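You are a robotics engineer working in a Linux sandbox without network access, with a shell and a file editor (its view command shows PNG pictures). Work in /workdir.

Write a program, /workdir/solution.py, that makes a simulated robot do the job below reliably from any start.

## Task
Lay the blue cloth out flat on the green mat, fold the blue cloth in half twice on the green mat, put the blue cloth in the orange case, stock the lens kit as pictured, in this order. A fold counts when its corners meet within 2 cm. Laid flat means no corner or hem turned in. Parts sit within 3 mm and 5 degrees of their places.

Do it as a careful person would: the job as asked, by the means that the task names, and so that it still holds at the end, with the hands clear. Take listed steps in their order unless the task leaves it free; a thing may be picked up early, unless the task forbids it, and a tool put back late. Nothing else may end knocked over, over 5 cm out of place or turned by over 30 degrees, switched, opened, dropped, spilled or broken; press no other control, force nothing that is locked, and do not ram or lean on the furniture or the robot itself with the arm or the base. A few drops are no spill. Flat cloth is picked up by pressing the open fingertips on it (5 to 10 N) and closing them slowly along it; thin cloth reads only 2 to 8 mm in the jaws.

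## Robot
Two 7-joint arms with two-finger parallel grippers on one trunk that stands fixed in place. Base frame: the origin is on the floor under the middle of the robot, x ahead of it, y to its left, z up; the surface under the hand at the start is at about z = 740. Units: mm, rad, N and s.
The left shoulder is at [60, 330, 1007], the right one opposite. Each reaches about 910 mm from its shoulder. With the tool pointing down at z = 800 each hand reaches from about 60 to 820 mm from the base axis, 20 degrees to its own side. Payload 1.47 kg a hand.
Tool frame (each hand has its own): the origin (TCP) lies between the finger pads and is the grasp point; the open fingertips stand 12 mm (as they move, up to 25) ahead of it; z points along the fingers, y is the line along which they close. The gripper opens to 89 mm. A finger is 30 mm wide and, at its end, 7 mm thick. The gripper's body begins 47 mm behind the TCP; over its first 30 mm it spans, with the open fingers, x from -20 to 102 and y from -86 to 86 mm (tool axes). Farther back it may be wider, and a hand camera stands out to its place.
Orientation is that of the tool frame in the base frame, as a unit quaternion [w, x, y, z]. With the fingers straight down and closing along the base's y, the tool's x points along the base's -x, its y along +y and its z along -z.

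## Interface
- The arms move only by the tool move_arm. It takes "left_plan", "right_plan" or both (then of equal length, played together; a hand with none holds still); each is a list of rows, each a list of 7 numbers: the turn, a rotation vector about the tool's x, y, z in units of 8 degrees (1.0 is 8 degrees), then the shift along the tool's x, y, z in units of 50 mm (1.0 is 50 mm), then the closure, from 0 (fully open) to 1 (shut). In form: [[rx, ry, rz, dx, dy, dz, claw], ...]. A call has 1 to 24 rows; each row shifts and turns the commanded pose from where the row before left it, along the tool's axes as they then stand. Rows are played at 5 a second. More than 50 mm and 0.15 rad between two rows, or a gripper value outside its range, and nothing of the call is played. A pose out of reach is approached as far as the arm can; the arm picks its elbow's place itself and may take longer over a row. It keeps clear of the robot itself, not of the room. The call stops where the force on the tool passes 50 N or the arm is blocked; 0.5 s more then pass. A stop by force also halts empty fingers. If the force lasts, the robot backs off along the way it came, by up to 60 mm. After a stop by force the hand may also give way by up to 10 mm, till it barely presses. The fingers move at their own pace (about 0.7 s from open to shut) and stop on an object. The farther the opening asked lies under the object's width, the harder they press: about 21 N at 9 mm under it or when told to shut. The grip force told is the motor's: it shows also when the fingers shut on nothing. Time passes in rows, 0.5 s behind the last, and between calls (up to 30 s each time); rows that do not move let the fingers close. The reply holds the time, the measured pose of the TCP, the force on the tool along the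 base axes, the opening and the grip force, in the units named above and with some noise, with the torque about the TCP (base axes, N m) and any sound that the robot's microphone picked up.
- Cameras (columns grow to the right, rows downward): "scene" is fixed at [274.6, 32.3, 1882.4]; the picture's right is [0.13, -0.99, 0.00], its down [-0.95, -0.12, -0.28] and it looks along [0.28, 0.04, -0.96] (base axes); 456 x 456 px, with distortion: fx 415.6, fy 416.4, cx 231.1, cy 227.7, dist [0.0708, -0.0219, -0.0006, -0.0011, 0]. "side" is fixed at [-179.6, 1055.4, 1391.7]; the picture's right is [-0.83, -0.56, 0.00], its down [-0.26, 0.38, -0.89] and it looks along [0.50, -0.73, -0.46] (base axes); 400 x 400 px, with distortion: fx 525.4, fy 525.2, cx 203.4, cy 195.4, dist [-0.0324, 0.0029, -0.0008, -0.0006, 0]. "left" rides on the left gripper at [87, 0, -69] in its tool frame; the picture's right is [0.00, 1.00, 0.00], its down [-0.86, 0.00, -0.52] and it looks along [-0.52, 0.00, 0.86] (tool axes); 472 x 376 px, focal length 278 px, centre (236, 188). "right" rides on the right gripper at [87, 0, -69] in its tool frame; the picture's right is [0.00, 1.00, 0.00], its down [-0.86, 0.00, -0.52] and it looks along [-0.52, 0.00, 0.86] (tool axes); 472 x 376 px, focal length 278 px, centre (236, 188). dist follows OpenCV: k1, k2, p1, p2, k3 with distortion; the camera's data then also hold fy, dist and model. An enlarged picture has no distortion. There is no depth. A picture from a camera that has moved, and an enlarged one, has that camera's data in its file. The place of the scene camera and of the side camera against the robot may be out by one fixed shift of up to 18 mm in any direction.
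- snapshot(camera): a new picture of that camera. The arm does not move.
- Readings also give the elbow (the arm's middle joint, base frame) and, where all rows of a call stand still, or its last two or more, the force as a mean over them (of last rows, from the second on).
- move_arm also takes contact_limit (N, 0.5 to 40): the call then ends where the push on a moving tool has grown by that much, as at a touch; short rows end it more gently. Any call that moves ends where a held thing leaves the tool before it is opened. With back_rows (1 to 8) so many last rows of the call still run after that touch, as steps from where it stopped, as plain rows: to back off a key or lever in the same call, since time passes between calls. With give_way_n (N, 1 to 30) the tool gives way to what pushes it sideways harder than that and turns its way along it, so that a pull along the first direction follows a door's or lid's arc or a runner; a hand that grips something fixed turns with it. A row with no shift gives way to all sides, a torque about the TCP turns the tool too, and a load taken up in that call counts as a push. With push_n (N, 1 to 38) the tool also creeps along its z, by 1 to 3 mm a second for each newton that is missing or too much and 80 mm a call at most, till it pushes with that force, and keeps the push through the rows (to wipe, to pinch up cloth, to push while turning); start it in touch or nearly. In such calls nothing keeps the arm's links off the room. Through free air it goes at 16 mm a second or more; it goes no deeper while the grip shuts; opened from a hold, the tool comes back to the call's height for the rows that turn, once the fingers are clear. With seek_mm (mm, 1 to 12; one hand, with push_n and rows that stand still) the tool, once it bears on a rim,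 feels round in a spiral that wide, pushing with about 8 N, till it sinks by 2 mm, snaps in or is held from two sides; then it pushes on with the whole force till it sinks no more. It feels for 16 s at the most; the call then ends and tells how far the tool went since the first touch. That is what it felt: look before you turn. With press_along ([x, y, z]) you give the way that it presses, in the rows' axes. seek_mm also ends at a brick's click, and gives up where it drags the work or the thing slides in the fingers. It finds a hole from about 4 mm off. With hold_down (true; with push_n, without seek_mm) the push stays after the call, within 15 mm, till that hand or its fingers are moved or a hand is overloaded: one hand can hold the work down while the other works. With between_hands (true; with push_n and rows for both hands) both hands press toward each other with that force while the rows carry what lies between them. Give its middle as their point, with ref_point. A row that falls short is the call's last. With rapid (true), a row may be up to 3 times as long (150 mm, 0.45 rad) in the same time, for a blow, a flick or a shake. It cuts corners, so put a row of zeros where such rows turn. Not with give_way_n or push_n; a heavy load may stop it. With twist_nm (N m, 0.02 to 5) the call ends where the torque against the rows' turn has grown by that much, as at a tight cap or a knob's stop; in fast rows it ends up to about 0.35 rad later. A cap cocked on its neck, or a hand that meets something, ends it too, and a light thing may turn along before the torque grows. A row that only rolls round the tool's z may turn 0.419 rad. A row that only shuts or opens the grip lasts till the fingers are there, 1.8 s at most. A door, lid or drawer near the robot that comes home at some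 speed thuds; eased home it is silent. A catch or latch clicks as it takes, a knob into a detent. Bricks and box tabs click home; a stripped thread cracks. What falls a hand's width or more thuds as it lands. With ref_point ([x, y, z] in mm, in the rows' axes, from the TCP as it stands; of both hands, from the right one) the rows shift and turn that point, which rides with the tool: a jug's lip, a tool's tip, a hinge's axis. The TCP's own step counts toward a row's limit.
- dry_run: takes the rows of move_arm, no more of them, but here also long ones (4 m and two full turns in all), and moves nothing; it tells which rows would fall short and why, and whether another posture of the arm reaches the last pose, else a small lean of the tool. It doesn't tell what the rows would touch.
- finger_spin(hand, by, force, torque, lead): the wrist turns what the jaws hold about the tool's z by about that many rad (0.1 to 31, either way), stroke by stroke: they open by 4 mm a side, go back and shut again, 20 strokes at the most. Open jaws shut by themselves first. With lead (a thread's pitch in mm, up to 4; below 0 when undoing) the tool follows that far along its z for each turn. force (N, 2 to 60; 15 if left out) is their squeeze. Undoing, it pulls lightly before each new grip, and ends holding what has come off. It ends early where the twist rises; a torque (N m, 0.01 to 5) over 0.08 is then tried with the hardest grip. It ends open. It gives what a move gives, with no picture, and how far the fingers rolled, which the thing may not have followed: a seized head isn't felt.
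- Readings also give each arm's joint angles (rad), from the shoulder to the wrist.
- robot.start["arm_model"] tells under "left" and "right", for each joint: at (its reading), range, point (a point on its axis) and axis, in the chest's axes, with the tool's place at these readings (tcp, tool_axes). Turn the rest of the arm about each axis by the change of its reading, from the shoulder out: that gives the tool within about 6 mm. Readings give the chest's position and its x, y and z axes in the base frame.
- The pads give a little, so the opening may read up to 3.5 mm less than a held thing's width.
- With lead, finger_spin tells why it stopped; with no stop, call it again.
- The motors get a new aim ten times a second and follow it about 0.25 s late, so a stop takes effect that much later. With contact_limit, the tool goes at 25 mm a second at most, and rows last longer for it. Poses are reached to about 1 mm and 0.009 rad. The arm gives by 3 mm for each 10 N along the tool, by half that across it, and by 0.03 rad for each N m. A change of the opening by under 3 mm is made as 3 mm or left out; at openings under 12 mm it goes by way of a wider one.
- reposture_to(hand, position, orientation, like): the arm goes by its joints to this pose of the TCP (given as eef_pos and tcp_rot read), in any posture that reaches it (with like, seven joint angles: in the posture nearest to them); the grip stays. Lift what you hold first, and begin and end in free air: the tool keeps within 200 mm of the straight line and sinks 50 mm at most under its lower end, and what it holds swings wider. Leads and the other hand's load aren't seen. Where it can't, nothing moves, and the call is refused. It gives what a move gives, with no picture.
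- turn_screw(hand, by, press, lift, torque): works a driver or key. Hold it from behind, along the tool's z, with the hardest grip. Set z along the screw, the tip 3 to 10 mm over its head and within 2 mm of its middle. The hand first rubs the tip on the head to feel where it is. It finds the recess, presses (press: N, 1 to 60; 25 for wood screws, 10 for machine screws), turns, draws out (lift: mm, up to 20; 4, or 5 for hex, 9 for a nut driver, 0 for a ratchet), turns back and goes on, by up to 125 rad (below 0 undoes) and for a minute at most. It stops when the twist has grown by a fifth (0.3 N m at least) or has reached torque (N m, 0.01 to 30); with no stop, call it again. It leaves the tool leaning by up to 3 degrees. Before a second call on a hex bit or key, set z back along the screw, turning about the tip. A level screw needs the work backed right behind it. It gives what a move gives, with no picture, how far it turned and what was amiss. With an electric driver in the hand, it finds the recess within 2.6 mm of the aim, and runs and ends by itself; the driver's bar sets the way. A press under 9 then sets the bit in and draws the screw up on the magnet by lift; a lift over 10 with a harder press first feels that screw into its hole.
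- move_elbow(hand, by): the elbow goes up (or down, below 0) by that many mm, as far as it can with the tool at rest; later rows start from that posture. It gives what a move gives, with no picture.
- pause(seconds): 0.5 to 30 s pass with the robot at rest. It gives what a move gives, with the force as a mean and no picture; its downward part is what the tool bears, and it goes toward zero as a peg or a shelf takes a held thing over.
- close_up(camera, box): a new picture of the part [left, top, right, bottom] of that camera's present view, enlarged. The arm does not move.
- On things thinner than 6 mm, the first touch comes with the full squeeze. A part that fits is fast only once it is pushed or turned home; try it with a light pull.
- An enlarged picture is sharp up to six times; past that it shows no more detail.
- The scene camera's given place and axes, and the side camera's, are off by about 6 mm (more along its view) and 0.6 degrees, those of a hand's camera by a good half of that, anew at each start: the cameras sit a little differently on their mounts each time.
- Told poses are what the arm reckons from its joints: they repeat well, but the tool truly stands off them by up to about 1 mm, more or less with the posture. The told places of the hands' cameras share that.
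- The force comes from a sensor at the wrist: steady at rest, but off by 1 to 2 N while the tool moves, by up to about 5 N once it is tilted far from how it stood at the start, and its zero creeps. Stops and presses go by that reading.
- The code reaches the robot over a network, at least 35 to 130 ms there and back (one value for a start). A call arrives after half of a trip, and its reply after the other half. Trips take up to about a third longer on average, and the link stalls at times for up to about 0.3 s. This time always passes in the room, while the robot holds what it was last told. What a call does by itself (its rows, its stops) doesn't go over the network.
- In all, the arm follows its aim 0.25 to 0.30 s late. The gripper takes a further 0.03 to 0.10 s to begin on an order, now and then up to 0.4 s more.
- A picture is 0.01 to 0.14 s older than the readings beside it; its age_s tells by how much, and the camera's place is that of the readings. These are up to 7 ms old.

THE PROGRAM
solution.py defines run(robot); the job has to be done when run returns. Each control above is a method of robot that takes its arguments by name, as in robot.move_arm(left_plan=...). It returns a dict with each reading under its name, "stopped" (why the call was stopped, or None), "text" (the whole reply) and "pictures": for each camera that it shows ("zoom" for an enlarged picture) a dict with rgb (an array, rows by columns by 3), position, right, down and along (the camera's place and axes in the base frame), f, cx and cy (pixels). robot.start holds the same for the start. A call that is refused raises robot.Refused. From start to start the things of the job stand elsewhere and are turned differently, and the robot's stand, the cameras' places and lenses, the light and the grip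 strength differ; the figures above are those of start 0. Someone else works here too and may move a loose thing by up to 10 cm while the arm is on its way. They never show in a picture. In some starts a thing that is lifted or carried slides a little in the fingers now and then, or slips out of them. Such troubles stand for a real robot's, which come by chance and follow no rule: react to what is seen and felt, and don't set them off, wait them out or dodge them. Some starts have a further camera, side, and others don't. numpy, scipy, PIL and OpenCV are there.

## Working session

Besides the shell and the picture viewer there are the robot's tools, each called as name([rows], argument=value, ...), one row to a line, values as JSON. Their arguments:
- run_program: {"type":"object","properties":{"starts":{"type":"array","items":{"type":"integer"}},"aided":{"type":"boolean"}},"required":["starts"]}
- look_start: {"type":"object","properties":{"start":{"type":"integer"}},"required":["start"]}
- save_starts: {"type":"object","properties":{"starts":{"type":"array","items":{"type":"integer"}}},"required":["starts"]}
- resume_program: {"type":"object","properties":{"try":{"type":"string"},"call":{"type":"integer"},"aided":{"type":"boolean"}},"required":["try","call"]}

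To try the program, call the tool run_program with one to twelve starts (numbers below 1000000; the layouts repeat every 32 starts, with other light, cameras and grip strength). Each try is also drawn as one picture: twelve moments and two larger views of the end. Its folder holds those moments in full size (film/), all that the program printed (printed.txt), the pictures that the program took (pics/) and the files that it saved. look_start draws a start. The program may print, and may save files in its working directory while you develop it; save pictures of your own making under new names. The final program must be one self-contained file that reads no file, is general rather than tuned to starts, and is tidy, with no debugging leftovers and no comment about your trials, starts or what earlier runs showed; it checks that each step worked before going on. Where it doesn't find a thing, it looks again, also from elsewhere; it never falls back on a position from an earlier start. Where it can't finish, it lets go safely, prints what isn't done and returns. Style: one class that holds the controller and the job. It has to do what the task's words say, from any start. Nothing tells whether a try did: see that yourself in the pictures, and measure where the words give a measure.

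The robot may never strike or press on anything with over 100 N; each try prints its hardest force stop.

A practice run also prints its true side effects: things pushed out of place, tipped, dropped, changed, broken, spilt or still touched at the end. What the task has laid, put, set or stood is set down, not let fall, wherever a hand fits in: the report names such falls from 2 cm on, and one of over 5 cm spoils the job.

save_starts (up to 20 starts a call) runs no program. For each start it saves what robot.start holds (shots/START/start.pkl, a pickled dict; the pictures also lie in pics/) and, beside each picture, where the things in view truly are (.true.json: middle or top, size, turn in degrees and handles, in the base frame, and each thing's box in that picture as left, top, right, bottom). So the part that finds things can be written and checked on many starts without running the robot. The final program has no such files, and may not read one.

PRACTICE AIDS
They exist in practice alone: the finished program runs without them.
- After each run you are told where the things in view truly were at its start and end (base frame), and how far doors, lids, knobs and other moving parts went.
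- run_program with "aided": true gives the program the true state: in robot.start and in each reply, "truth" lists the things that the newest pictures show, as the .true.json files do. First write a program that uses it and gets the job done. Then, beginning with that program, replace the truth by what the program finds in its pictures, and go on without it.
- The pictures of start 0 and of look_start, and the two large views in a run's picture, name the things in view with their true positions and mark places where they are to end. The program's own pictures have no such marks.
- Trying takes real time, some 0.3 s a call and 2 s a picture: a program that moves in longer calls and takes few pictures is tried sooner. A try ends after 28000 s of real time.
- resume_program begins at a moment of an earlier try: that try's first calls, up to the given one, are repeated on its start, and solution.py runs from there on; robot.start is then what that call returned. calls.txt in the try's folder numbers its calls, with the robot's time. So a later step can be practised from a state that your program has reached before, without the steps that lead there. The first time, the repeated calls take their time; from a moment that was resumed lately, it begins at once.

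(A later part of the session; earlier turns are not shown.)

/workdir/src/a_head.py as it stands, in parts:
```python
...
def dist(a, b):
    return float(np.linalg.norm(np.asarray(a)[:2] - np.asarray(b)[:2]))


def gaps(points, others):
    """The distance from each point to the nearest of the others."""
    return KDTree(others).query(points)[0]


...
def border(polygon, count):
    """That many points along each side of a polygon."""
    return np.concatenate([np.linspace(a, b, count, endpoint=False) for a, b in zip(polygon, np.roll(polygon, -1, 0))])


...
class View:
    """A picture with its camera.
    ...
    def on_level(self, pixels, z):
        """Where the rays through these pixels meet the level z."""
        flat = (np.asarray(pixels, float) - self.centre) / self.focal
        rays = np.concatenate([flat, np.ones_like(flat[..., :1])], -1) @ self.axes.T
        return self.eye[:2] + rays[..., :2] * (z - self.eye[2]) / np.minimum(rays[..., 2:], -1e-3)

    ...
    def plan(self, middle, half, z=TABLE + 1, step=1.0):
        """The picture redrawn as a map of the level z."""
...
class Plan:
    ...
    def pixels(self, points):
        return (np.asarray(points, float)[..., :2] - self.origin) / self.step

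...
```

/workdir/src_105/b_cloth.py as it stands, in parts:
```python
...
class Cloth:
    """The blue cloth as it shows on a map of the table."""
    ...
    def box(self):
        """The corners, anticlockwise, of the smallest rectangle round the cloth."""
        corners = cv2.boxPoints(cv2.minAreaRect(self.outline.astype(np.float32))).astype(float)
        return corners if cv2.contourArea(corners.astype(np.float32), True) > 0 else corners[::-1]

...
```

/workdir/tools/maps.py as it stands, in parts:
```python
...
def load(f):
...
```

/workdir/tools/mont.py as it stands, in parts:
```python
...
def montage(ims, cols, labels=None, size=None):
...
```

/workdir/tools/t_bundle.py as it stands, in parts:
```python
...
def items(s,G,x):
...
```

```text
  566 s  Handling the cloth: stopped in row 2 (left hand): the held thing left the tool; the commanded pose is now the measured one.
  672 s  The cloth covered 80% of its square and was gathered.
  718 s  The cloth covered 38% of its square and was gathered.
  839 s  The cloth covered 23% of its square and was gathered.
  882 s  The cloth covered 35% of its square and was gathered.
 1004 s  The cloth covered 19% of its square and was gathered.
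 1026 s  The cloth covered 74% of its square and was widened.
 1065 s  The cloth covered 75% of its square and was laid.
 1089 s  The cloth covered 77% of its square and was dragged.
 1135 s  The cloth covered 93% of its square and was laid.
 1160 s  The cloth covered 85% of its square and was dragged.
 1181 s  The cloth covered 95% of its square and was dragged.
 1203 s  The cloth covered 95% of its square and was smoothed.
 1211 s  The cloth lies flat.
 1254 s  The cloth lies folded once.
 1315 s  The folded cloth's corners show 7 mm apart.
 1353 s  The cloth does not lie neatly folded: it is opened again.
 1368 s  The cloth covered 24% of its square and was gathered.
 1461 s  The cloth covered 24% of its square and was gathered.
 1536 s  The cloth covered 37% of its square and was gathered.
 1648 s  The cloth covered 44% of its square and was gathered.
 1725 s  The cloth covered 30% of its square and was gathered.
 1795 s  The cloth covered 40% of its square and was gathered.
 1914 s  The cloth covered 31% of its square and was gathered.
 1957 s  The cloth covered 31% of its square and was gathered.
 2077 s  The cloth covered 21% of its square and was gathered.
 2080 s  Stopped because the cloth did not get folded and into the case in time. Not done: laying out, folding and packing the cloth; stocking the lens kit; the last check.

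start 212: the program ran to its end; ended at 833 s after 398 calls; force stops 0; side effects: none; picture: runs/106_start212/film.png
truly, at the start (base frame, mm): blue cloth middle [656.0, 285.0, 761.0], its own corners [[631.0, 374.0, 743.0], [607.0, 278.0, 741.0], [615.0, 165.0, 741.0], [748.0, 311.0, 740.0]], 24% lying open; green mat top [675.0, 155.0, 740.0], turned 90.0 degrees; orange case top [610.0, -70.0, 744.0], turned 78.0 degrees; lens kit case middle [601.0, -108.0, 754.0], turned -102.0 degrees; lens fluid bottle middle [411.0, -100.0, 778.0], turned 58.0 degrees; swab tube middle [615.0, 140.0, 781.0], turned -153.0 degrees; tissue pot middle [431.0, -221.0, 763.0], turned 43.0 degrees; pen torch middle [427.0, -290.0, 772.0], turned -109.0 degrees; pocket microscope middle [413.0, -20.0, 764.0], turned -89.0 degrees; leaflet middle [871.0, -56.0, 873.0], turned -85.0 degrees; guide frame middle [585.0, -570.0, 745.0], turned -94.0 degrees
truly, at the end (base frame, mm): blue cloth middle [590.0, -66.0, 748.0], its own corners [[531.0, 9.0, 759.0], [530.0, 8.0, 745.0], [533.0, 11.0, 747.0], [527.0, 5.0, 759.0]], 25% lying open; green mat top [675.0, 155.0, 740.0], turned 90.0 degrees; orange case top [610.0, -70.0, 744.0], turned 78.0 degrees; lens kit case middle [601.0, -108.0, 754.0], turned -102.0 degrees; lens fluid bottle middle [651.0, -219.0, 782.0], turned 3.0 degrees; swab tube middle [612.0, -211.0, 785.0], turned 158.0 degrees; tissue pot middle [572.0, -201.0, 767.0], turned 45.0 degrees; pen torch middle [534.0, -193.0, 776.0], turned -133.0 degrees; pocket microscope middle [505.0, -186.0, 768.0], turned -91.0 degrees; guide frame middle [585.0, -570.0, 745.0], turned -94.0 degrees
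  211 s  The cloth covered 22% of its square and was gathered.
  251 s  The cloth covered 52% of its square and was laid.
  275 s  The cloth covered 79% of its square and was dragged.
  298 s  The cloth covered 87% of its square and was smoothed.
  320 s  The cloth covered 89% of its square and was smoothed.
  342 s  The cloth covered 88% of its square and was smoothed.
  376 s  The cloth covered 91% of its square and was smoothed.
  394 s  The cloth covered 86% of its square and was smoothed.
  415 s  The cloth covered 89% of its square and was smoothed.
  435 s  The cloth covered 89% of its square and was smoothed.
  468 s  The cloth covered 91% of its square and was smoothed.
  472 s  Handling the cloth: the hem is out of the right hand's reach.
  507 s  The cloth covered 87% of its square and was laid.
  531 s  The cloth covered 79% of its square and was dragged.
  553 s  The cloth covered 95% of its square and was smoothed.
  561 s  The cloth lies flat.
  602 s  The cloth lies folded once.
  665 s  The folded cloth's corners show 6 mm apart.
  706 s  The folded cloth's corners show 6 mm apart.
  706 s  The cloth lies folded in the case.
  830 s  The cloth lies folded in the case, and the lens kit is stocked.

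start 213: the program ran to its end; ended at 2017 s after 801 calls; force stops 0; side effects: none; picture: runs/106_start213/film.png
truly, at the start (base frame, mm): blue cloth middle [667.0, 235.0, 761.0], its own corners [[597.0, 304.0, 744.0], [622.0, 211.0, 744.0], [670.0, 123.0, 741.0], [729.0, 278.0, 741.0]], 25% lying open; green mat top [725.0, 105.0, 740.0], turned 90.0 degrees; orange case top [663.0, -57.0, 744.0], turned 101.0 degrees; lens kit case middle [670.0, -95.0, 754.0], turned -79.0 degrees; lens fluid bottle middle [565.0, -297.0, 778.0], turned 175.0 degrees; swab tube middle [502.0, -181.0, 781.0], turned -57.0 degrees; tissue pot middle [576.0, 136.0, 763.0], turned 4.0 degrees; pen torch middle [492.0, -107.0, 772.0], turned 11.0 degrees; pocket microscope middle [463.0, -255.0, 764.0], turned 32.0 degrees
truly, at the end (base frame, mm): blue cloth middle [639.0, 271.0, 744.0], its own corners [[816.0, 363.0, 744.0], [539.0, 438.0, 741.0], [478.0, 158.0, 743.0], [710.0, 180.0, 751.0]], 83% lying open; green mat top [725.0, 105.0, 740.0], turned 90.0 degrees; orange case top [663.0, -57.0, 744.0], turned 101.0 degrees; lens kit case middle [670.0, -95.0, 754.0], turned -79.0 degrees; lens fluid bottle middle [565.0, -297.0, 778.0], turned 175.0 degrees; swab tube middle [502.0, -181.0, 781.0], turned -57.0 degrees; tissue pot middle [680.0, -319.0, 763.0], turned -37.0 degrees; pen torch middle [481.0, -329.0, 772.0], turned -16.0 degrees; pocket microscope middle [463.0, -255.0, 764.0], turned 32.0 degrees
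d was dragged.
  877 s  The cloth covered 95% of its square and was smoothed.
  891 s  Handling the cloth: the fingers did not meet the table.
  913 s  Handling the cloth: the fingers did not meet the table.
  934 s  Handling the cloth: the fingers did not meet the table.
 1046 s  The cloth covered 89% of its square and was gathered.
 1090 s  The cloth covered 39% of its square and was gathered.
 1203 s  The cloth covered 21% of its square and was gathered.
 1318 s  The cloth covered 44% of its square and was gathered.
 1341 s  The cloth covered 82% of its square and was smoothed.
 1382 s  The cloth covered 79% of its square and was laid.
 1406 s  The cloth covered 81% of its square and was dragged.
 1438 s  The cloth covered 93% of its square and was smoothed.
 1457 s  The cloth covered 84% of its square and was smoothed.
 1478 s  The cloth covered 94% of its square and was smoothed.
 1511 s  The cloth covered 93% of its square and was smoothed.
 1529 s  The cloth covered 87% of its square and was smoothed.
 1554 s  The cloth covered 91% of its square and was smoothed.
 1576 s  The cloth covered 90% of its square and was smoothed.
 1600 s  The cloth covered 93% of its square and was smoothed.
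 1639 s  The cloth covered 95% of its square and was smoothed.
 1647 s  Handling the cloth: the hem is out of the left hand's reach.
 1687 s  The cloth covered 90% of its square and was laid.
 1713 s  The cloth covered 82% of its square and was dragged.
 1748 s  The cloth covered 93% of its square and was smoothed.
 1767 s  The cloth covered 81% of its square and was smoothed.
 1788 s  The cloth covered 93% of its square and was smoothed.
 1810 s  The cloth covered 94% of its square and was smoothed.
 1831 s  The cloth covered 94% of its square and was smoothed.
 1860 s  The cloth covered 95% of its square and was smoothed.
 1869 s  Handling the cloth: the hem is out of the left hand's reach.
 1908 s  The cloth covered 90% of its square and was laid.
 1932 s  The cloth covered 80% of its square and was dragged.
 1962 s  The cloth covered 92% of its square and was smoothed.
 1972 s  Handling the cloth: the left hand did not get to [790. 351. 792.].
 1988 s  Handling the cloth: the left hand did not get to [791. 351. 792.].
 2004 s  Handling the cloth: the left hand did not get to [792. 351. 792.].
 2005 s  Stopped because the cloth did not get folded and into the case in time. Not done: laying out, folding and packing the cloth; stocking the lens kit; the last check.

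start 214: the program ran to its end; ended at 2181 s after 905 calls; force stops 0; side effects: none; picture: runs/106_start214/film.png
truly, at the start (base frame, mm): blue cloth middle [613.0, 204.0, 756.0], its own corners [[548.0, 278.0, 746.0], [565.0, 195.0, 741.0], [623.0, 95.0, 741.0], [650.0, 211.0, 741.0]], 23% lying open; green mat top [625.0, 5.0, 740.0], turned 90.0 degrees; orange case top [596.0, -283.0, 744.0], turned -85.0 degrees; lens kit case middle [593.0, -244.0, 754.0], turned 95.0 degrees; lens fluid bottle middle [427.0, 34.0, 778.0], turned 70.0 degrees; swab tube middle [399.0, -380.0, 781.0], turned -118.0 degrees; tissue pot middle [524.0, -44.0, 763.0], turned -121.0 degrees; pen torch middle [371.0, -183.0, 772.0], turned 126.0 degrees; pocket microscope middle [431.0, -32.0, 764.0], turned -64.0 degrees
truly, at the end (base frame, mm): blue cloth middle [624.0, 170.0, 751.0], its own corners [[538.0, 57.0, 742.0], [659.0, 292.0, 758.0], [661.0, 311.0, 747.0], [551.0, 89.0, 741.0]], 28% lying open; green mat top [625.0, 5.0, 740.0], turned 90.0 degrees; orange case top [596.0, -283.0, 744.0], turned -85.0 degrees; lens kit case middle [593.0, -244.0, 754.0], turned 95.0 degrees; lens fluid bottle middle [371.0, -286.0, 778.0], turned 33.0 degrees; swab tube middle [399.0, -380.0, 781.0], turned -118.0 degrees; tissue pot middle [351.0, -436.0, 763.0], turned -172.0 degrees; pen torch middle [351.0, -217.0, 772.0], turned 122.0 degrees; pocket microscope middle [451.0, -424.0, 764.0], turned -116.0 degrees; burnt lens middle [685.0, 640.0, 755.0], turned 90.0 degrees
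quare and was gathered.
  952 s  The cloth covered 41% of its square and was gathered.
 1030 s  The cloth covered 37% of its square and was gathered.
 1138 s  The cloth covered 37% of its square and was gathered.
 1178 s  The cloth covered 78% of its square and was laid.
 1201 s  The cloth covered 82% of its square and was dragged.
 1231 s  The cloth covered 95% of its square and was smoothed.
 1248 s  The cloth covered 83% of its square and was smoothed.
 1268 s  The cloth covered 92% of its square and was smoothed.
 1288 s  The cloth covered 92% of its square and was smoothed.
 1318 s  The cloth covered 95% of its square and was smoothed.
 1341 s  The cloth covered 87% of its square and was widened.
 1389 s  The cloth covered 86% of its square and was laid.
 1411 s  The cloth covered 81% of its square and was dragged.
 1443 s  The cloth covered 94% of its square and was smoothed.
 1460 s  The cloth covered 82% of its square and was smoothed.
 1480 s  The cloth covered 90% of its square and was smoothed.
 1518 s  The cloth covered 89% of its square and was laid.
 1545 s  The cloth covered 82% of its square and was dragged.
 1580 s  The cloth covered 92% of its square and was smoothed.
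 1598 s  The cloth covered 78% of its square and was widened.
 1635 s  The cloth covered 77% of its square and was laid.
 1657 s  The cloth covered 82% of its square and was dragged.
 1686 s  The cloth covered 94% of its square and was smoothed.
 1703 s  The cloth covered 86% of its square and was smoothed.
 1722 s  The cloth covered 95% of its square and was smoothed.
 1755 s  The cloth covered 95% of its square and was smoothed.
 1794 s  The cloth covered 88% of its square and was laid.
 1822 s  The cloth covered 82% of its square and was dragged.
 1850 s  The cloth covered 92% of its square and was smoothed.
 1869 s  The cloth covered 85% of its square and was smoothed.
 1889 s  The cloth covered 95% of its square and was smoothed.
 1925 s  The cloth covered 95% of its square and was smoothed.
 1946 s  The cloth covered 89% of its square and was smoothed.
 1954 s  The cloth lies flat.
 1998 s  The cloth lies folded once.
 2058 s  The folded cloth's corners show 23 mm apart.
 2058 s  The cloth does not lie neatly folded: it is opened again.
 2172 s  The cloth covered 24% of its square and was gathered.
 2175 s  Stopped because the cloth did not get folded and into the case in time. Not done: laying out, folding and packing the cloth; stocking the lens kit; the last check.

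start 215: the program ran to its end; ended at 1951 s after 831 calls; force stops 0; side effects: none; picture: runs/106_start215/film.png
truly, at the start (base frame, mm): blue cloth middle [633.0, 264.0, 758.0], its own corners [[570.0, 338.0, 742.0], [585.0, 240.0, 747.0], [616.0, 145.0, 741.0], [661.0, 306.0, 741.0]], 24% lying open; green mat top [675.0, 55.0, 740.0], turned 90.0 degrees; orange case top [648.0, -140.0, 744.0], turned 91.0 degrees; lens kit case middle [649.0, -179.0, 754.0], turned -89.0 degrees; lens fluid bottle middle [403.0, -188.0, 778.0], turned 75.0 degrees; swab tube middle [527.0, -363.0, 781.0], turned 84.0 degrees; tissue pot middle [532.0, 115.0, 763.0], turned -99.0 degrees; pen torch middle [612.0, -1.0, 772.0], turned -12.0 degrees; pocket microscope middle [464.0, -70.0, 764.0], turned 45.0 degrees
truly, at the end (base frame, mm): blue cloth middle [648.0, -135.0, 748.0], its own corners [[585.0, -58.0, 745.0], [580.0, -68.0, 746.0], [577.0, -68.0, 750.0], [572.0, -66.0, 749.0]], 26% lying open; green mat top [675.0, 55.0, 740.0], turned 90.0 degrees; orange case top [648.0, -140.0, 744.0], turned 91.0 degrees; lens kit case middle [649.0, -179.0, 754.0], turned -89.0 degrees; lens fluid bottle middle [724.0, -275.0, 782.0], turned 50.0 degrees; swab tube middle [686.0, -275.0, 785.0], turned 82.0 degrees; tissue pot middle [644.0, -277.0, 767.0], turned -140.0 degrees; pen torch middle [606.0, -279.0, 776.0], turned -99.0 degrees; pocket microscope middle [574.0, -279.0, 768.0], turned 34.0 degrees
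f its square and was widened.
  637 s  The cloth covered 66% of its square and was laid.
  679 s  The cloth covered 70% of its square and was laid.
  706 s  The cloth covered 66% of its square and was widened.
  747 s  The cloth covered 69% of its square and was laid.
  770 s  The cloth covered 76% of its square and was dragged.
  791 s  The cloth covered 93% of its square and was smoothed.
  819 s  The cloth covered 94% of its square and was smoothed.
  837 s  The cloth covered 89% of its square and was dragged.
  868 s  The cloth covered 94% of its square and was smoothed.
  887 s  The cloth covered 85% of its square and was dragged.
  909 s  The cloth covered 93% of its square and was smoothed.
  930 s  The cloth covered 95% of its square and was smoothed.
  965 s  The cloth covered 94% of its square and was smoothed.
  997 s  The cloth covered 89% of its square and was laid.
 1022 s  The cloth covered 75% of its square and was dragged.
 1044 s  The cloth covered 91% of its square and was smoothed.
 1073 s  The cloth covered 90% of its square and was smoothed.
 1180 s  The cloth covered 71% of its square and was gathered.
 1220 s  The cloth covered 75% of its square and was laid.
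 1244 s  The cloth covered 80% of its square and was dragged.
 1272 s  The cloth covered 93% of its square and was smoothed.
 1291 s  The cloth covered 86% of its square and was smoothed.
 1314 s  The cloth covered 95% of its square and was smoothed.
 1335 s  The cloth covered 95% of its square and was smoothed.
 1369 s  The cloth covered 94% of its square and was smoothed.
 1391 s  The cloth covered 90% of its square and was smoothed.
 1438 s  The cloth covered 95% of its square and was laid.
 1462 s  The cloth covered 83% of its square and was dragged.
 1496 s  The cloth covered 93% of its square and was smoothed.
 1533 s  The cloth covered 77% of its square and was laid.
 1561 s  The cloth covered 83% of its square and was dragged.
 1596 s  The cloth covered 95% of its square and was smoothed.
 1613 s  The cloth covered 88% of its square and was smoothed.
 1635 s  The cloth covered 95% of its square and was smoothed.
 1644 s  The cloth lies flat.
 1689 s  The cloth lies folded once.
 1750 s  The folded cloth's corners show 16 mm apart.
 1791 s  The folded cloth's corners show 16 mm apart.
 1791 s  The cloth lies folded in the case.
 1906 s  Stocking the kit: the pocket microscope is not in the fingers.
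 1948 s  The cloth lies folded in the case, and the lens kit is stocked.

start 216: the program ran to its end; ended at 1572 s after 727 calls; force stops 0; side effects: none; picture: runs/106_start216/film.png
truly, at the start (base frame, mm): blue cloth middle [605.0, 192.0, 761.0], its own corners [[596.0, 299.0, 741.0], [548.0, 212.0, 748.0], [547.0, 111.0, 741.0], [642.0, 128.0, 761.0]], 20% lying open; green mat top [625.0, 5.0, 740.0], turned 90.0 degrees; orange case top [616.0, -200.0, 744.0], turned 88.0 degrees; lens kit case middle [614.0, -239.0, 754.0], turned -92.0 degrees; lens fluid bottle middle [379.0, -240.0, 778.0], turned 46.0 degrees; swab tube middle [442.0, -325.0, 781.0], turned -116.0 degrees; tissue pot middle [346.0, -82.0, 763.0], turned 156.0 degrees; pen torch middle [322.0, -355.0, 772.0], turned -50.0 degrees; pocket microscope middle [478.0, -231.0, 764.0], turned 80.0 degrees
truly, at the end (base frame, mm): blue cloth middle [617.0, -198.0, 749.0], its own corners [[562.0, -117.0, 745.0], [561.0, -125.0, 753.0], [562.0, -120.0, 753.0], [562.0, -117.0, 749.0]], 25% lying open; green mat top [625.0, 5.0, 740.0], turned 90.0 degrees; orange case top [616.0, -200.0, 744.0], turned 88.0 degrees; lens kit case middle [614.0, -239.0, 754.0], turned -92.0 degrees; lens fluid bottle middle [685.0, -339.0, 782.0], turned 29.0 degrees; swab tube middle [646.0, -337.0, 785.0], turned -118.0 degrees; tissue pot middle [604.0, -336.0, 767.0], turned 54.0 degrees; pen torch middle [565.0, -336.0, 776.0], turned -45.0 degrees; pocket microscope middle [534.0, -334.0, 768.0], turned 76.0 degrees
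   49 s  Making room: the fingers met something at the tissue pot.
  221 s  The cloth covered 19% of its square and was gathered.
  257 s  The cloth covered 76% of its square and was laid.
  280 s  The cloth covered 82% of its square and was dragged.
  301 s  The cloth covered 95% of its square and was smoothed.
  309 s  The cloth lies flat.
  348 s  The cloth lies folded once.
  369 s  Handling the cloth: the fingers did not get both corners flat.
  378 s  The cloth lies folded once.
  398 s  Handling the cloth: the fingers did not get both corners flat.
  407 s  The cloth lies folded once.
  427 s  Handling the cloth: the fingers did not get both corners flat.
  469 s  The cloth covered 48% of its square and was gathered.
  578 s  The cloth covered 27% of its square and was gathered.
  600 s  Handling the cloth: the left hand does not hold the cloth.
  678 s  The cloth covered 25% of its square and was gathered.
  782 s  The cloth covered 28% of its square and was gathered.
  802 s  The cloth covered 62% of its square and was widened.
  842 s  The cloth covered 64% of its square and was laid.
  865 s  The cloth covered 80% of its square and was dragged.
  885 s  The cloth covered 94% of its square and was smoothed.
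  904 s  The cloth covered 93% of its square and was smoothed.
  922 s  The cloth covered 95% of its square and was smoothed.
  929 s  The cloth lies flat.
  974 s  The cloth lies folded once.
 1033 s  The folded cloth's corners show 9 mm apart.
 1071 s  The cloth does not lie neatly folded: it is opened again.
 1089 s  The cloth covered 25% of its square and was gathered.
 1214 s  The cloth covered 32% of its square and was gathered.
 1250 s  The cloth covered 69% of its square and was laid.
 1276 s  The cloth covered 76% of its square and was dragged.
 1297 s  The cloth covered 93% of its square and was smoothed.
 1306 s  The cloth lies flat.
 1343 s  The cloth lies folded once.
 1403 s  The folded cloth's corners show 8 mm apart.
 1444 s  The folded cloth's corners show 10 mm apart.
 1444 s  The cloth lies folded in the case.
 1569 s  The cloth lies folded in the case, and the lens kit is stocked.

start 217: the program ran to its end; ended at 2035 s after 787 calls; force stops 0; side effects: none; picture: runs/106_start217/film.png
truly, at the start (base frame, mm): blue cloth middle [700.0, 262.0, 760.0], its own corners [[638.0, 349.0, 742.0], [654.0, 249.0, 741.0], [714.0, 115.0, 755.0], [777.0, 320.0, 741.0]], 31% lying open; green mat top [675.0, 55.0, 740.0], turned 90.0 degrees; orange case top [619.0, -172.0, 744.0], turned 91.0 degrees; lens kit case middle [619.0, -210.0, 754.0], turned -89.0 degrees; lens fluid bottle middle [438.0, -189.0, 778.0], turned 67.0 degrees; swab tube middle [395.0, -22.0, 781.0], turned -73.0 degrees; tissue pot middle [636.0, -7.0, 763.0], turned -164.0 degrees; pen torch middle [477.0, 24.0, 772.0], turned 137.0 degrees; pocket microscope middle [554.0, -19.0, 764.0], turned 86.0 degrees
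truly, at the end (base frame, mm): blue cloth middle [460.0, 170.0, 745.0], its own corners [[589.0, 20.0, 749.0], [387.0, 36.0, 744.0], [366.0, 324.0, 741.0], [574.0, 287.0, 741.0]], 76% lying open; green mat top [675.0, 55.0, 740.0], turned 90.0 degrees; orange case top [619.0, -172.0, 744.0], turned 91.0 degrees; lens kit case middle [619.0, -210.0, 754.0], turned -89.0 degrees; lens fluid bottle middle [438.0, -189.0, 778.0], turned 67.0 degrees; swab tube middle [478.0, -389.0, 781.0], turned -123.0 degrees; tissue pot middle [404.0, -129.0, 763.0], turned 127.0 degrees; pen torch middle [434.0, -359.0, 772.0], turned 92.0 degrees; pocket microscope middle [424.0, -280.0, 764.0], turned 22.0 degrees
651 s  The cloth covered 78% of its square and was dragged.
  695 s  The cloth covered 94% of its square and was laid.
  718 s  Handling the cloth: the left hand did not get to [638. 269. 895.].
  718 s  Putting the cloth down: the left hand did not get to [637. 270. 895.].
  745 s  The cloth covered 95% of its square and was dragged.
  779 s  The cloth covered 95% of its square and was smoothed.
  798 s  The cloth covered 83% of its square and was smoothed.
  845 s  The cloth covered 93% of its square and was laid.
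  869 s  The cloth covered 79% of its square and was dragged.
  902 s  The cloth covered 94% of its square and was smoothed.
  922 s  The cloth covered 82% of its square and was smoothed.
  944 s  The cloth covered 94% of its square and was smoothed.
  975 s  The cloth covered 94% of its square and was smoothed.
  995 s  The cloth covered 89% of its square and was smoothed.
 1032 s  The cloth covered 94% of its square and was laid.
 1059 s  The cloth covered 79% of its square and was dragged.
 1087 s  The cloth covered 94% of its square and was smoothed.
 1106 s  The cloth covered 88% of its square and was smoothed.
 1128 s  The cloth covered 95% of its square and was smoothed.
 1159 s  The cloth covered 94% of its square and was smoothed.
 1198 s  The cloth covered 91% of its square and was laid.
 1275 s  The cloth covered 81% of its square and was gathered.
 1393 s  The cloth covered 40% of its square and was gathered.
 1441 s  The cloth covered 67% of its square and was laid.
 1465 s  The cloth covered 76% of its square and was dragged.
 1488 s  The cloth covered 93% of its square and was smoothed.
 1496 s  The cloth lies flat.
 1538 s  The cloth lies folded once.
 1589 s  The cloth does not lie neatly folded: it is opened again.
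 1687 s  The cloth covered 23% of its square and was gathered.
 1814 s  The cloth covered 25% of its square and was gathered.
 1835 s  The cloth covered 54% of its square and was widened.
 1877 s  The cloth covered 55% of its square and was laid.
 1901 s  The cloth covered 54% of its square and was widened.
 1948 s  The cloth covered 61% of its square and was laid.
 1972 s  The cloth covered 77% of its square and was dragged.
 1992 s  The cloth covered 82% of its square and was smoothed.
 2027 s  The cloth covered 78% of its square and was laid.
 2028 s  Stopped because the cloth did not get folded and into the case in time. Not done: laying out, folding and packing the cloth; stocking the lens kit; the last check.

start 218: the program ran to its end; ended at 2014 s after 813 calls; force stops 0; side effects: none; picture: runs/106_start218/film.png
truly, at the start (base frame, mm): blue cloth middle [760.0, 227.0, 758.0], its own corners [[734.0, 329.0, 743.0], [701.0, 238.0, 743.0], [716.0, 111.0, 741.0], [795.0, 220.0, 741.0]], 25% lying open; green mat top [725.0, 55.0, 740.0], turned 90.0 degrees; orange case top [708.0, -302.0, 744.0], turned -85.0 degrees; lens kit case middle [705.0, -263.0, 754.0], turned 95.0 degrees; lens fluid bottle middle [542.0, -297.0, 778.0], turned -56.0 degrees; swab tube middle [522.0, -94.0, 781.0], turned -157.0 degrees; tissue pot middle [595.0, -9.0, 763.0], turned 50.0 degrees; pen torch middle [665.0, -72.0, 772.0], turned 13.0 degrees; pocket microscope middle [510.0, -235.0, 764.0], turned 150.0 degrees
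truly, at the end (base frame, mm): blue cloth middle [580.0, 136.0, 742.0], its own corners [[449.0, 292.0, 744.0], [739.0, 272.0, 741.0], [711.0, -23.0, 743.0], [439.0, 14.0, 749.0]], 99% lying open; green mat top [725.0, 55.0, 740.0], turned 90.0 degrees; orange case top [708.0, -302.0, 744.0], turned -85.0 degrees; lens kit case middle [705.0, -263.0, 754.0], turned 95.0 degrees; lens fluid bottle middle [441.0, -158.0, 778.0], turned 5.0 degrees; swab tube middle [460.0, -288.0, 781.0], turned 153.0 degrees; tissue pot middle [470.0, -369.0, 763.0], turned 14.0 degrees; pen torch middle [540.0, -389.0, 772.0], turned -17.0 degrees; pocket microscope middle [451.0, -218.0, 764.0], turned 145.0 degrees
3% of its square and was gathered.
  509 s  The cloth covered 34% of its square and was gathered.
  622 s  The cloth covered 33% of its square and was gathered.
  701 s  The cloth covered 35% of its square and was gathered.
  779 s  The cloth covered 40% of its square and was gathered.
  816 s  The cloth covered 28% of its square and was gathered.
  922 s  The cloth covered 24% of its square and was gathered.
  968 s  The cloth covered 31% of its square and was gathered.
 1010 s  The cloth covered 23% of its square and was gathered.
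 1054 s  The cloth covered 19% of its square and was gathered.
 1163 s  The cloth covered 23% of its square and was gathered.
 1188 s  The cloth covered 54% of its square and was widened.
 1230 s  The cloth covered 56% of its square and was laid.
 1252 s  The cloth covered 76% of its square and was dragged.
 1284 s  The cloth covered 95% of its square and was smoothed.
 1302 s  The cloth covered 85% of its square and was smoothed.
 1322 s  The cloth covered 90% of its square and was smoothed.
 1362 s  The cloth covered 90% of its square and was laid.
 1389 s  The cloth covered 82% of its square and was dragged.
 1417 s  The cloth covered 94% of its square and was smoothed.
 1434 s  The cloth covered 79% of its square and was widened.
 1472 s  The cloth covered 80% of its square and was laid.
 1495 s  The cloth covered 82% of its square and was dragged.
 1527 s  The cloth covered 91% of its square and was smoothed.
 1544 s  The cloth covered 80% of its square and was widened.
 1592 s  The cloth covered 80% of its square and was laid.
 1700 s  The cloth covered 71% of its square and was gathered.
 1741 s  The cloth covered 77% of its square and was laid.
 1764 s  The cloth covered 76% of its square and was dragged.
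 1794 s  The cloth covered 93% of its square and was smoothed.
 1811 s  The cloth covered 74% of its square and was dragged.
 1851 s  The cloth covered 89% of its square and was laid.
 1874 s  The cloth covered 79% of its square and was dragged.
 1916 s  The cloth covered 91% of its square and was laid.
 1941 s  The cloth covered 80% of its square and was dragged.
 1969 s  The cloth covered 93% of its square and was smoothed.
 1987 s  The cloth covered 84% of its square and was dragged.
 2008 s  The cloth covered 94% of its square and was smoothed.
 2008 s  Stopped because the cloth did not get folded and into the case in time. Not done: laying out, folding and packing the cloth; stocking the lens kit; the last check.

start 219: the program ran to its end; ended at 1842 s after 819 calls; force stops 0; side effects: none; picture: runs/106_start219/film.png
truly, at the start (base frame, mm): blue cloth middle [551.0, 151.0, 758.0], its own corners [[564.0, 241.0, 747.0], [516.0, 172.0, 741.0], [492.0, 75.0, 741.0], [607.0, 137.0, 742.0]], 19% lying open; green mat top [625.0, 5.0, 740.0], turned 90.0 degrees; orange case top [577.0, -137.0, 744.0], turned 88.0 degrees; lens kit case middle [576.0, -176.0, 754.0], turned -92.0 degrees; lens fluid bottle middle [361.0, -43.0, 778.0], turned 4.0 degrees; swab tube middle [361.0, -321.0, 781.0], turned 7.0 degrees; tissue pot middle [328.0, -178.0, 763.0], turned 110.0 degrees; pen torch middle [397.0, -402.0, 772.0], turned -165.0 degrees; pocket microscope middle [352.0, -246.0, 764.0], turned -90.0 degrees
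truly, at the end (base frame, mm): blue cloth middle [571.0, -130.0, 748.0], its own corners [[514.0, -54.0, 745.0], [511.0, -56.0, 745.0], [508.0, -61.0, 749.0], [503.0, -55.0, 746.0]], 26% lying open; green mat top [625.0, 5.0, 740.0], turned 90.0 degrees; orange case top [577.0, -137.0, 744.0], turned 88.0 degrees; lens kit case middle [576.0, -176.0, 754.0], turned -92.0 degrees; lens fluid bottle middle [645.0, -277.0, 782.0], turned -41.0 degrees; swab tube middle [606.0, -275.0, 785.0], turned 5.0 degrees; tissue pot middle [564.0, -274.0, 767.0], turned 28.0 degrees; pen torch middle [526.0, -272.0, 776.0], turned -154.0 degrees; pocket microscope middle [495.0, -271.0, 768.0], turned -107.0 degrees
 square and was laid.
  333 s  The cloth covered 80% of its square and was dragged.
  354 s  The cloth covered 94% of its square and was smoothed.
  362 s  The cloth lies flat.
  403 s  The cloth lies folded once.
  431 s  Handling the cloth: stopped in row 2 (left hand): the held thing left the tool; the commanded pose is now the measured one.
  435 s  Putting the cloth down: the left hand did not get to [418. -66. 895.].
  447 s  The cloth lies folded once.
  508 s  The folded cloth's corners show 9 mm apart.
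  547 s  The cloth does not lie neatly folded: it is opened again.
  562 s  The cloth covered 24% of its square and was gathered.
  682 s  The cloth covered 25% of its square and was gathered.
  724 s  The cloth covered 69% of its square and was laid.
  752 s  The cloth covered 78% of its square and was dragged.
  774 s  The cloth covered 93% of its square and was smoothed.
  782 s  The cloth lies flat.
  823 s  The cloth lies folded once.
  884 s  The folded cloth's corners show 15 mm apart.
  922 s  The cloth does not lie neatly folded: it is opened again.
  936 s  The cloth covered 23% of its square and was gathered.
  992 s  The cloth covered 27% of its square and was gathered.
 1066 s  The cloth covered 17% of its square and was gathered.
 1179 s  The cloth covered 33% of its square and was gathered.
 1214 s  The cloth covered 67% of its square and was laid.
 1240 s  The cloth covered 77% of its square and was dragged.
 1272 s  The cloth covered 92% of its square and was smoothed.
 1290 s  The cloth covered 90% of its square and was smoothed.
 1312 s  The cloth covered 95% of its square and was smoothed.
 1344 s  The cloth covered 96% of its square and was smoothed.
 1385 s  The cloth covered 92% of its square and was laid.
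 1408 s  The cloth covered 78% of its square and was dragged.
 1442 s  The cloth covered 90% of its square and was laid.
 1469 s  The cloth covered 74% of its square and was dragged.
 1504 s  The cloth covered 91% of its square and was smoothed.
 1523 s  The cloth covered 88% of its square and was smoothed.
 1545 s  The cloth covered 95% of its square and was smoothed.
 1554 s  The cloth lies flat.
 1599 s  The cloth lies folded once.
 1660 s  The folded cloth's corners show 7 mm apart.
 1699 s  The folded cloth's corners show 8 mm apart.
 1699 s  The cloth lies folded in the case.
 1757 s  Stocking the kit: the fingers met something at the tissue pot.
 1840 s  The cloth lies folded in the case, and the lens kit is stocked.
```

```bash
cd /workdir; cp solution.py solution_106.py; ls runs/106_start219/pics | wc -l; ls runs/106_start219/pics | sed -n 100,110p; cat runs/106_start219/pics/$(ls runs/106_start219/pics | grep zoom.json | sed -n 20p); echo; cat tools/maps.py; for s in 210 211 213 214 215 217 218 219; do echo == $s; head -22 runs/106_start$s/printed.txt | sed 's/The cloth covered//; s/of its square and was//; s/  */ /g' | tr '\n' ';'; echo; done
```

```text
224
428_right.png
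431_right.json
431_right.png
438_right.json
438_right.png
446_zoom.json
446_zoom.png
464_zoom.json
464_zoom.png
476_right.json
476_right.png
{"position": [511.5, 173.7, 1320.5], "right": [0.003, -1.0, 0.0001], "down": [-0.9778, -0.0029, 0.2096], "along": [-0.2096, -0.0007, -0.9778], "f": 432.4, "cx": 236.0, "cy": 291.9, "age_s": 0.103}
import sys,glob,re,json,ast,pickle
sys.path.insert(0,'/workdir/tools'); from mont import *
exec(open('/workdir/src/a_head.py').read()); exec(open('/workdir/src/b_cloth.py').read())
def load(f):
    "a saved map as a Plan centred on (0,0), with the drawn marks painted out"
    im=cv2.imread(f); im=np.ascontiguousarray(im[::-1,::-1].transpose(1,0,2))
    b,g,r=[im[...,i].astype(float) for i in range(3)]
    blue=((b-g)/(b+g+1)>.07).astype(np.uint8); near=cv2.dilate(blue,np.ones((15,15)))>0
    marks=((r-cv2.medianBlur(im[...,2],9))>28)&near
    im=cv2.inpaint(im,cv2.dilate(marks.astype(np.uint8),np.ones((3,3))),3,cv2.INPAINT_TELEA)
    h,w=im.shape[:2]
    return Plan(im[...,::-1].copy(),im.sum(2)>0,np.array([-w/2,-h/2]),1.0,np.full(3,128.))
def up(im): return np.ascontiguousarray(im.transpose(1,0,2)[::-1,::-1])
== 210
 139 s 26% gathered.; 257 s 21% gathered.; 280 s 50% widened.; 322 s 55% laid.; 345 s 82% dragged.; 368 s 94% smoothed.; 377 s The cloth lies flat.; 417 s The cloth lies folded once.; 478 s The folded cloth's corners show 4 mm apart.; 516 s The cloth does not lie neatly folded: it is opened again.; 531 s 24% gathered.; 616 s 25% gathered.; 727 s 32% gathered.; 763 s 57% laid.; 784 s 65% widened.; 821 s 69% laid.; 859 s 71% laid.; 886 s 75% dragged.; 910 s 79% widened.; 932 s 83% smoothed.; 953 s 81% smoothed.; 961 s The cloth lies flat.;
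== 211
 124 s Handling the cloth: stopped in row 10 (left hand): the held thing left the tool; the commanded pose is now the measured one.; 195 s 31% gathered.; 305 s 39% gathered.; 327 s 64% widened.; 368 s 71% laid.; 391 s 82% dragged.; 427 s 92% smoothed.; 430 s Handling the cloth: the hem is out of the right hand's reach.; 465 s 79% laid.; 489 s 84% dragged.; 520 s 95% smoothed.; 523 s Handling the cloth: the hem is out of the right hand's reach.; 538 s 81% widened.; 546 s Handling the cloth: the hem is out of the right hand's reach.; 549 s Handling the cloth: the hem is out of the right hand's reach.; 551 s Handling the cloth: the hem is out of the right hand's reach.; 566 s Handling the cloth: stopped in row 2 (left hand): the held thing left the tool; the commanded pose is now the measured one.; 672 s 80% gathered.; 718 s 38% gathered.; 839 s 23% gathered.; 882 s 35% gathered.; 1004 s 19% gathered.;
== 213
 214 s 23% gathered.; 251 s 72% laid.; 274 s 83% dragged.; 296 s 95% smoothed.; 317 s 96% smoothed.; 325 s The cloth lies flat.; 372 s The cloth lies folded once.; 392 s Handling the cloth: the fingers did not get both corners flat.; 401 s The cloth lies folded once.; 422 s Handling the cloth: the fingers did not get both corners flat.; 432 s The cloth lies folded once.; 453 s Handling the cloth: the fingers did not get both corners flat.; 537 s 49% gathered.; 561 s 52% widened.; 606 s 54% laid.; 634 s 78% dragged.; 657 s 94% smoothed.; 689 s 95% smoothed.; 706 s 90% smoothed.; 726 s 95% smoothed.; 758 s 95% smoothed.; 774 s 91% dragged.;
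== 214
 253 s 21% gathered.; 273 s 49% widened.; 314 s 53% laid.; 336 s 78% dragged.; 358 s 93% smoothed.; 366 s The cloth lies flat.; 405 s The cloth lies folded once.; 463 s The folded cloth's corners show 17 mm apart.; 463 s The cloth does not lie neatly folded: it is opened again.; 565 s 25% gathered.; 587 s 81% smoothed.; 629 s 80% laid.; 656 s 73% dragged.; 696 s 76% laid.; 719 s 87% dragged.; 736 s 96% smoothed.; 741 s The cloth lies flat.; 780 s The cloth lies folded once.; 806 s Handling the cloth: stopped in row 2 (left hand): the held thing left the tool; the commanded pose is now the measured one.; 820 s The cloth does not lie neatly folded: it is opened again.; 879 s 47% gathered.; 952 s 41% gathered.;
== 215
 243 s 22% gathered.; 317 s 41% gathered.; 389 s 44% gathered.; 505 s 35% gathered.; 532 s 60% widened.; 571 s 62% laid.; 593 s 64% widened.; 637 s 66% laid.; 679 s 70% laid.; 706 s 66% widened.; 747 s 69% laid.; 770 s 76% dragged.; 791 s 93% smoothed.; 819 s 94% smoothed.; 837 s 89% dragged.; 868 s 94% smoothed.; 887 s 85% dragged.; 909 s 93% smoothed.; 930 s 95% smoothed.; 965 s 94% smoothed.; 997 s 89% laid.; 1022 s 75% dragged.;
== 217
 252 s 30% gathered.; 369 s 38% gathered.; 411 s 28% gathered.; 526 s 23% gathered.; 568 s 69% laid.; 591 s 75% dragged.; 628 s 91% laid.; 651 s 78% dragged.; 695 s 94% laid.; 718 s Handling the cloth: the left hand did not get to [638. 269. 895.].; 718 s Putting the cloth down: the left hand did not get to [637. 270. 895.].; 745 s 95% dragged.; 779 s 95% smoothed.; 798 s 83% smoothed.; 845 s 93% laid.; 869 s 79% dragged.; 902 s 94% smoothed.; 922 s 82% smoothed.; 944 s 94% smoothed.; 975 s 94% smoothed.; 995 s 89% smoothed.; 1032 s 94% laid.;
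== 218
 75 s Making room: stopped in row 6 (right hand): the held thing left the tool; the commanded pose is now the measured one.; 281 s 23% gathered.; 397 s 43% gathered.; 509 s 34% gathered.; 622 s 33% gathered.; 701 s 35% gathered.; 779 s 40% gathered.; 816 s 28% gathered.; 922 s 24% gathered.; 968 s 31% gathered.; 1010 s 23% gathered.; 1054 s 19% gathered.; 1163 s 23% gathered.; 1188 s 54% widened.; 1230 s 56% laid.; 1252 s 76% dragged.; 1284 s 95% smoothed.; 1302 s 85% smoothed.; 1322 s 90% smoothed.; 1362 s 90% laid.; 1389 s 82% dragged.; 1417 s 94% smoothed.;
== 219
 159 s 18% gathered.; 270 s 35% gathered.; 311 s 79% laid.; 333 s 80% dragged.; 354 s 94% smoothed.; 362 s The cloth lies flat.; 403 s The cloth lies folded once.; 431 s Handling the cloth: stopped in row 2 (left hand): the held thing left the tool; the commanded pose is now the measured one.; 435 s Putting the cloth down: the left hand did not get to [418. -66. 895.].; 447 s The cloth lies folded once.; 508 s The folded cloth's corners show 9 mm apart.; 547 s The cloth does not lie neatly folded: it is opened again.; 562 s 24% gathered.; 682 s 25% gathered.; 724 s 69% laid.; 752 s 78% dragged.; 774 s 93% smoothed.; 782 s The cloth lies flat.; 823 s The cloth lies folded once.; 884 s The folded cloth's corners show 15 mm apart.; 922 s The cloth does not lie neatly folded: it is opened again.; 936 s 23% gathered.;
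```

```bash
cd /workdir; cat > tools/looks.py <<'E'
import sys,glob,json,re,os
sys.path.insert(0,'/workdir/tools'); from mont import montage
exec(open('/workdir/solution_106.py').read())
def pic(f):
    j=json.load(open(f[:-4]+'.json')); j={k:np.array(v) if isinstance(v,list) else v for k,v in j.items()}; j['rgb']=cv2.imread(f)[...,::-1].copy(); return j
def looks(s,run='106'):
    d='runs/%s_start%d'%(run,s); T={int(l.split()[0]):float(l.split()[1]) for l in open(d+'/calls.txt')}
    out=[]
    for f in sorted(glob.glob(d+'/pics/*_zoom.png'),key=lambda f:int(os.path.basename(f).split('_')[0])):
        n=int(os.path.basename(f).split('_')[0]); j=json.load(open(f[:-4]+'.json'))
        if j['position'][2]>1200 and j['f']<600: out.append((T.get(n,0),n,f))
    return out
def cloth_of(f,half=330):
    v=View(pic(f)); h,w=v.rgb.shape[:2]; mid=v.on_level([w/2,h/2],741); return Cloth(v.plan(mid,half)),v
def tile(cl,half=190,size=300):
    im=cl.plan.rgb[...,::-1]; im=np.clip(im*(150/max(np.percentile(im,90),1)),0,255).astype(np.uint8); c=cl.plan.pixels(cl.box().mean(0))
    im=cv2.getRectSubPix(im,(2*half,2*half),tuple(map(float,c))); return cv2.resize(np.ascontiguousarray(im.transpose(1,0,2)[::-1,::-1]),(size,size),interpolation=cv2.INTER_AREA)
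def events(s,run='106'): return [(float(l.split()[0]),l.split('s  ',1)[1].strip()) for l in open('runs/%s_start%d/printed.txt'%(run,s)) if 's  ' in l]
E
cat > tools/t_a.py <<'E'
exec(open('/workdir/tools/looks.py').read())
ims=[];L=[]
for s in range(208,220):
    lk=looks(s)
    for t,e in events(s):
        if 'neatly' in e or 'folded in the case.' in e:
            tt,n,f=[x for x in lk if x[0]<=t+1][-1]; cl,v=cloth_of(f); b=cl.box(); S=sorted([dist(b[0],b[1]),dist(b[1],b[2])])
            L.append('%d:%d %s %dx%d g%d'%(s,t,'NO' if 'neatly' in e else 'ok',*S,gaps(border(b,30),cl.outline).max())); ims.append(tile(cl,120 if S[1]<200 else 180,330))
cv2.imwrite('view/a.png',montage(ims,5,L,(330,330)))
E
python3 tools/t_a.py
```

```text
(no output)
```

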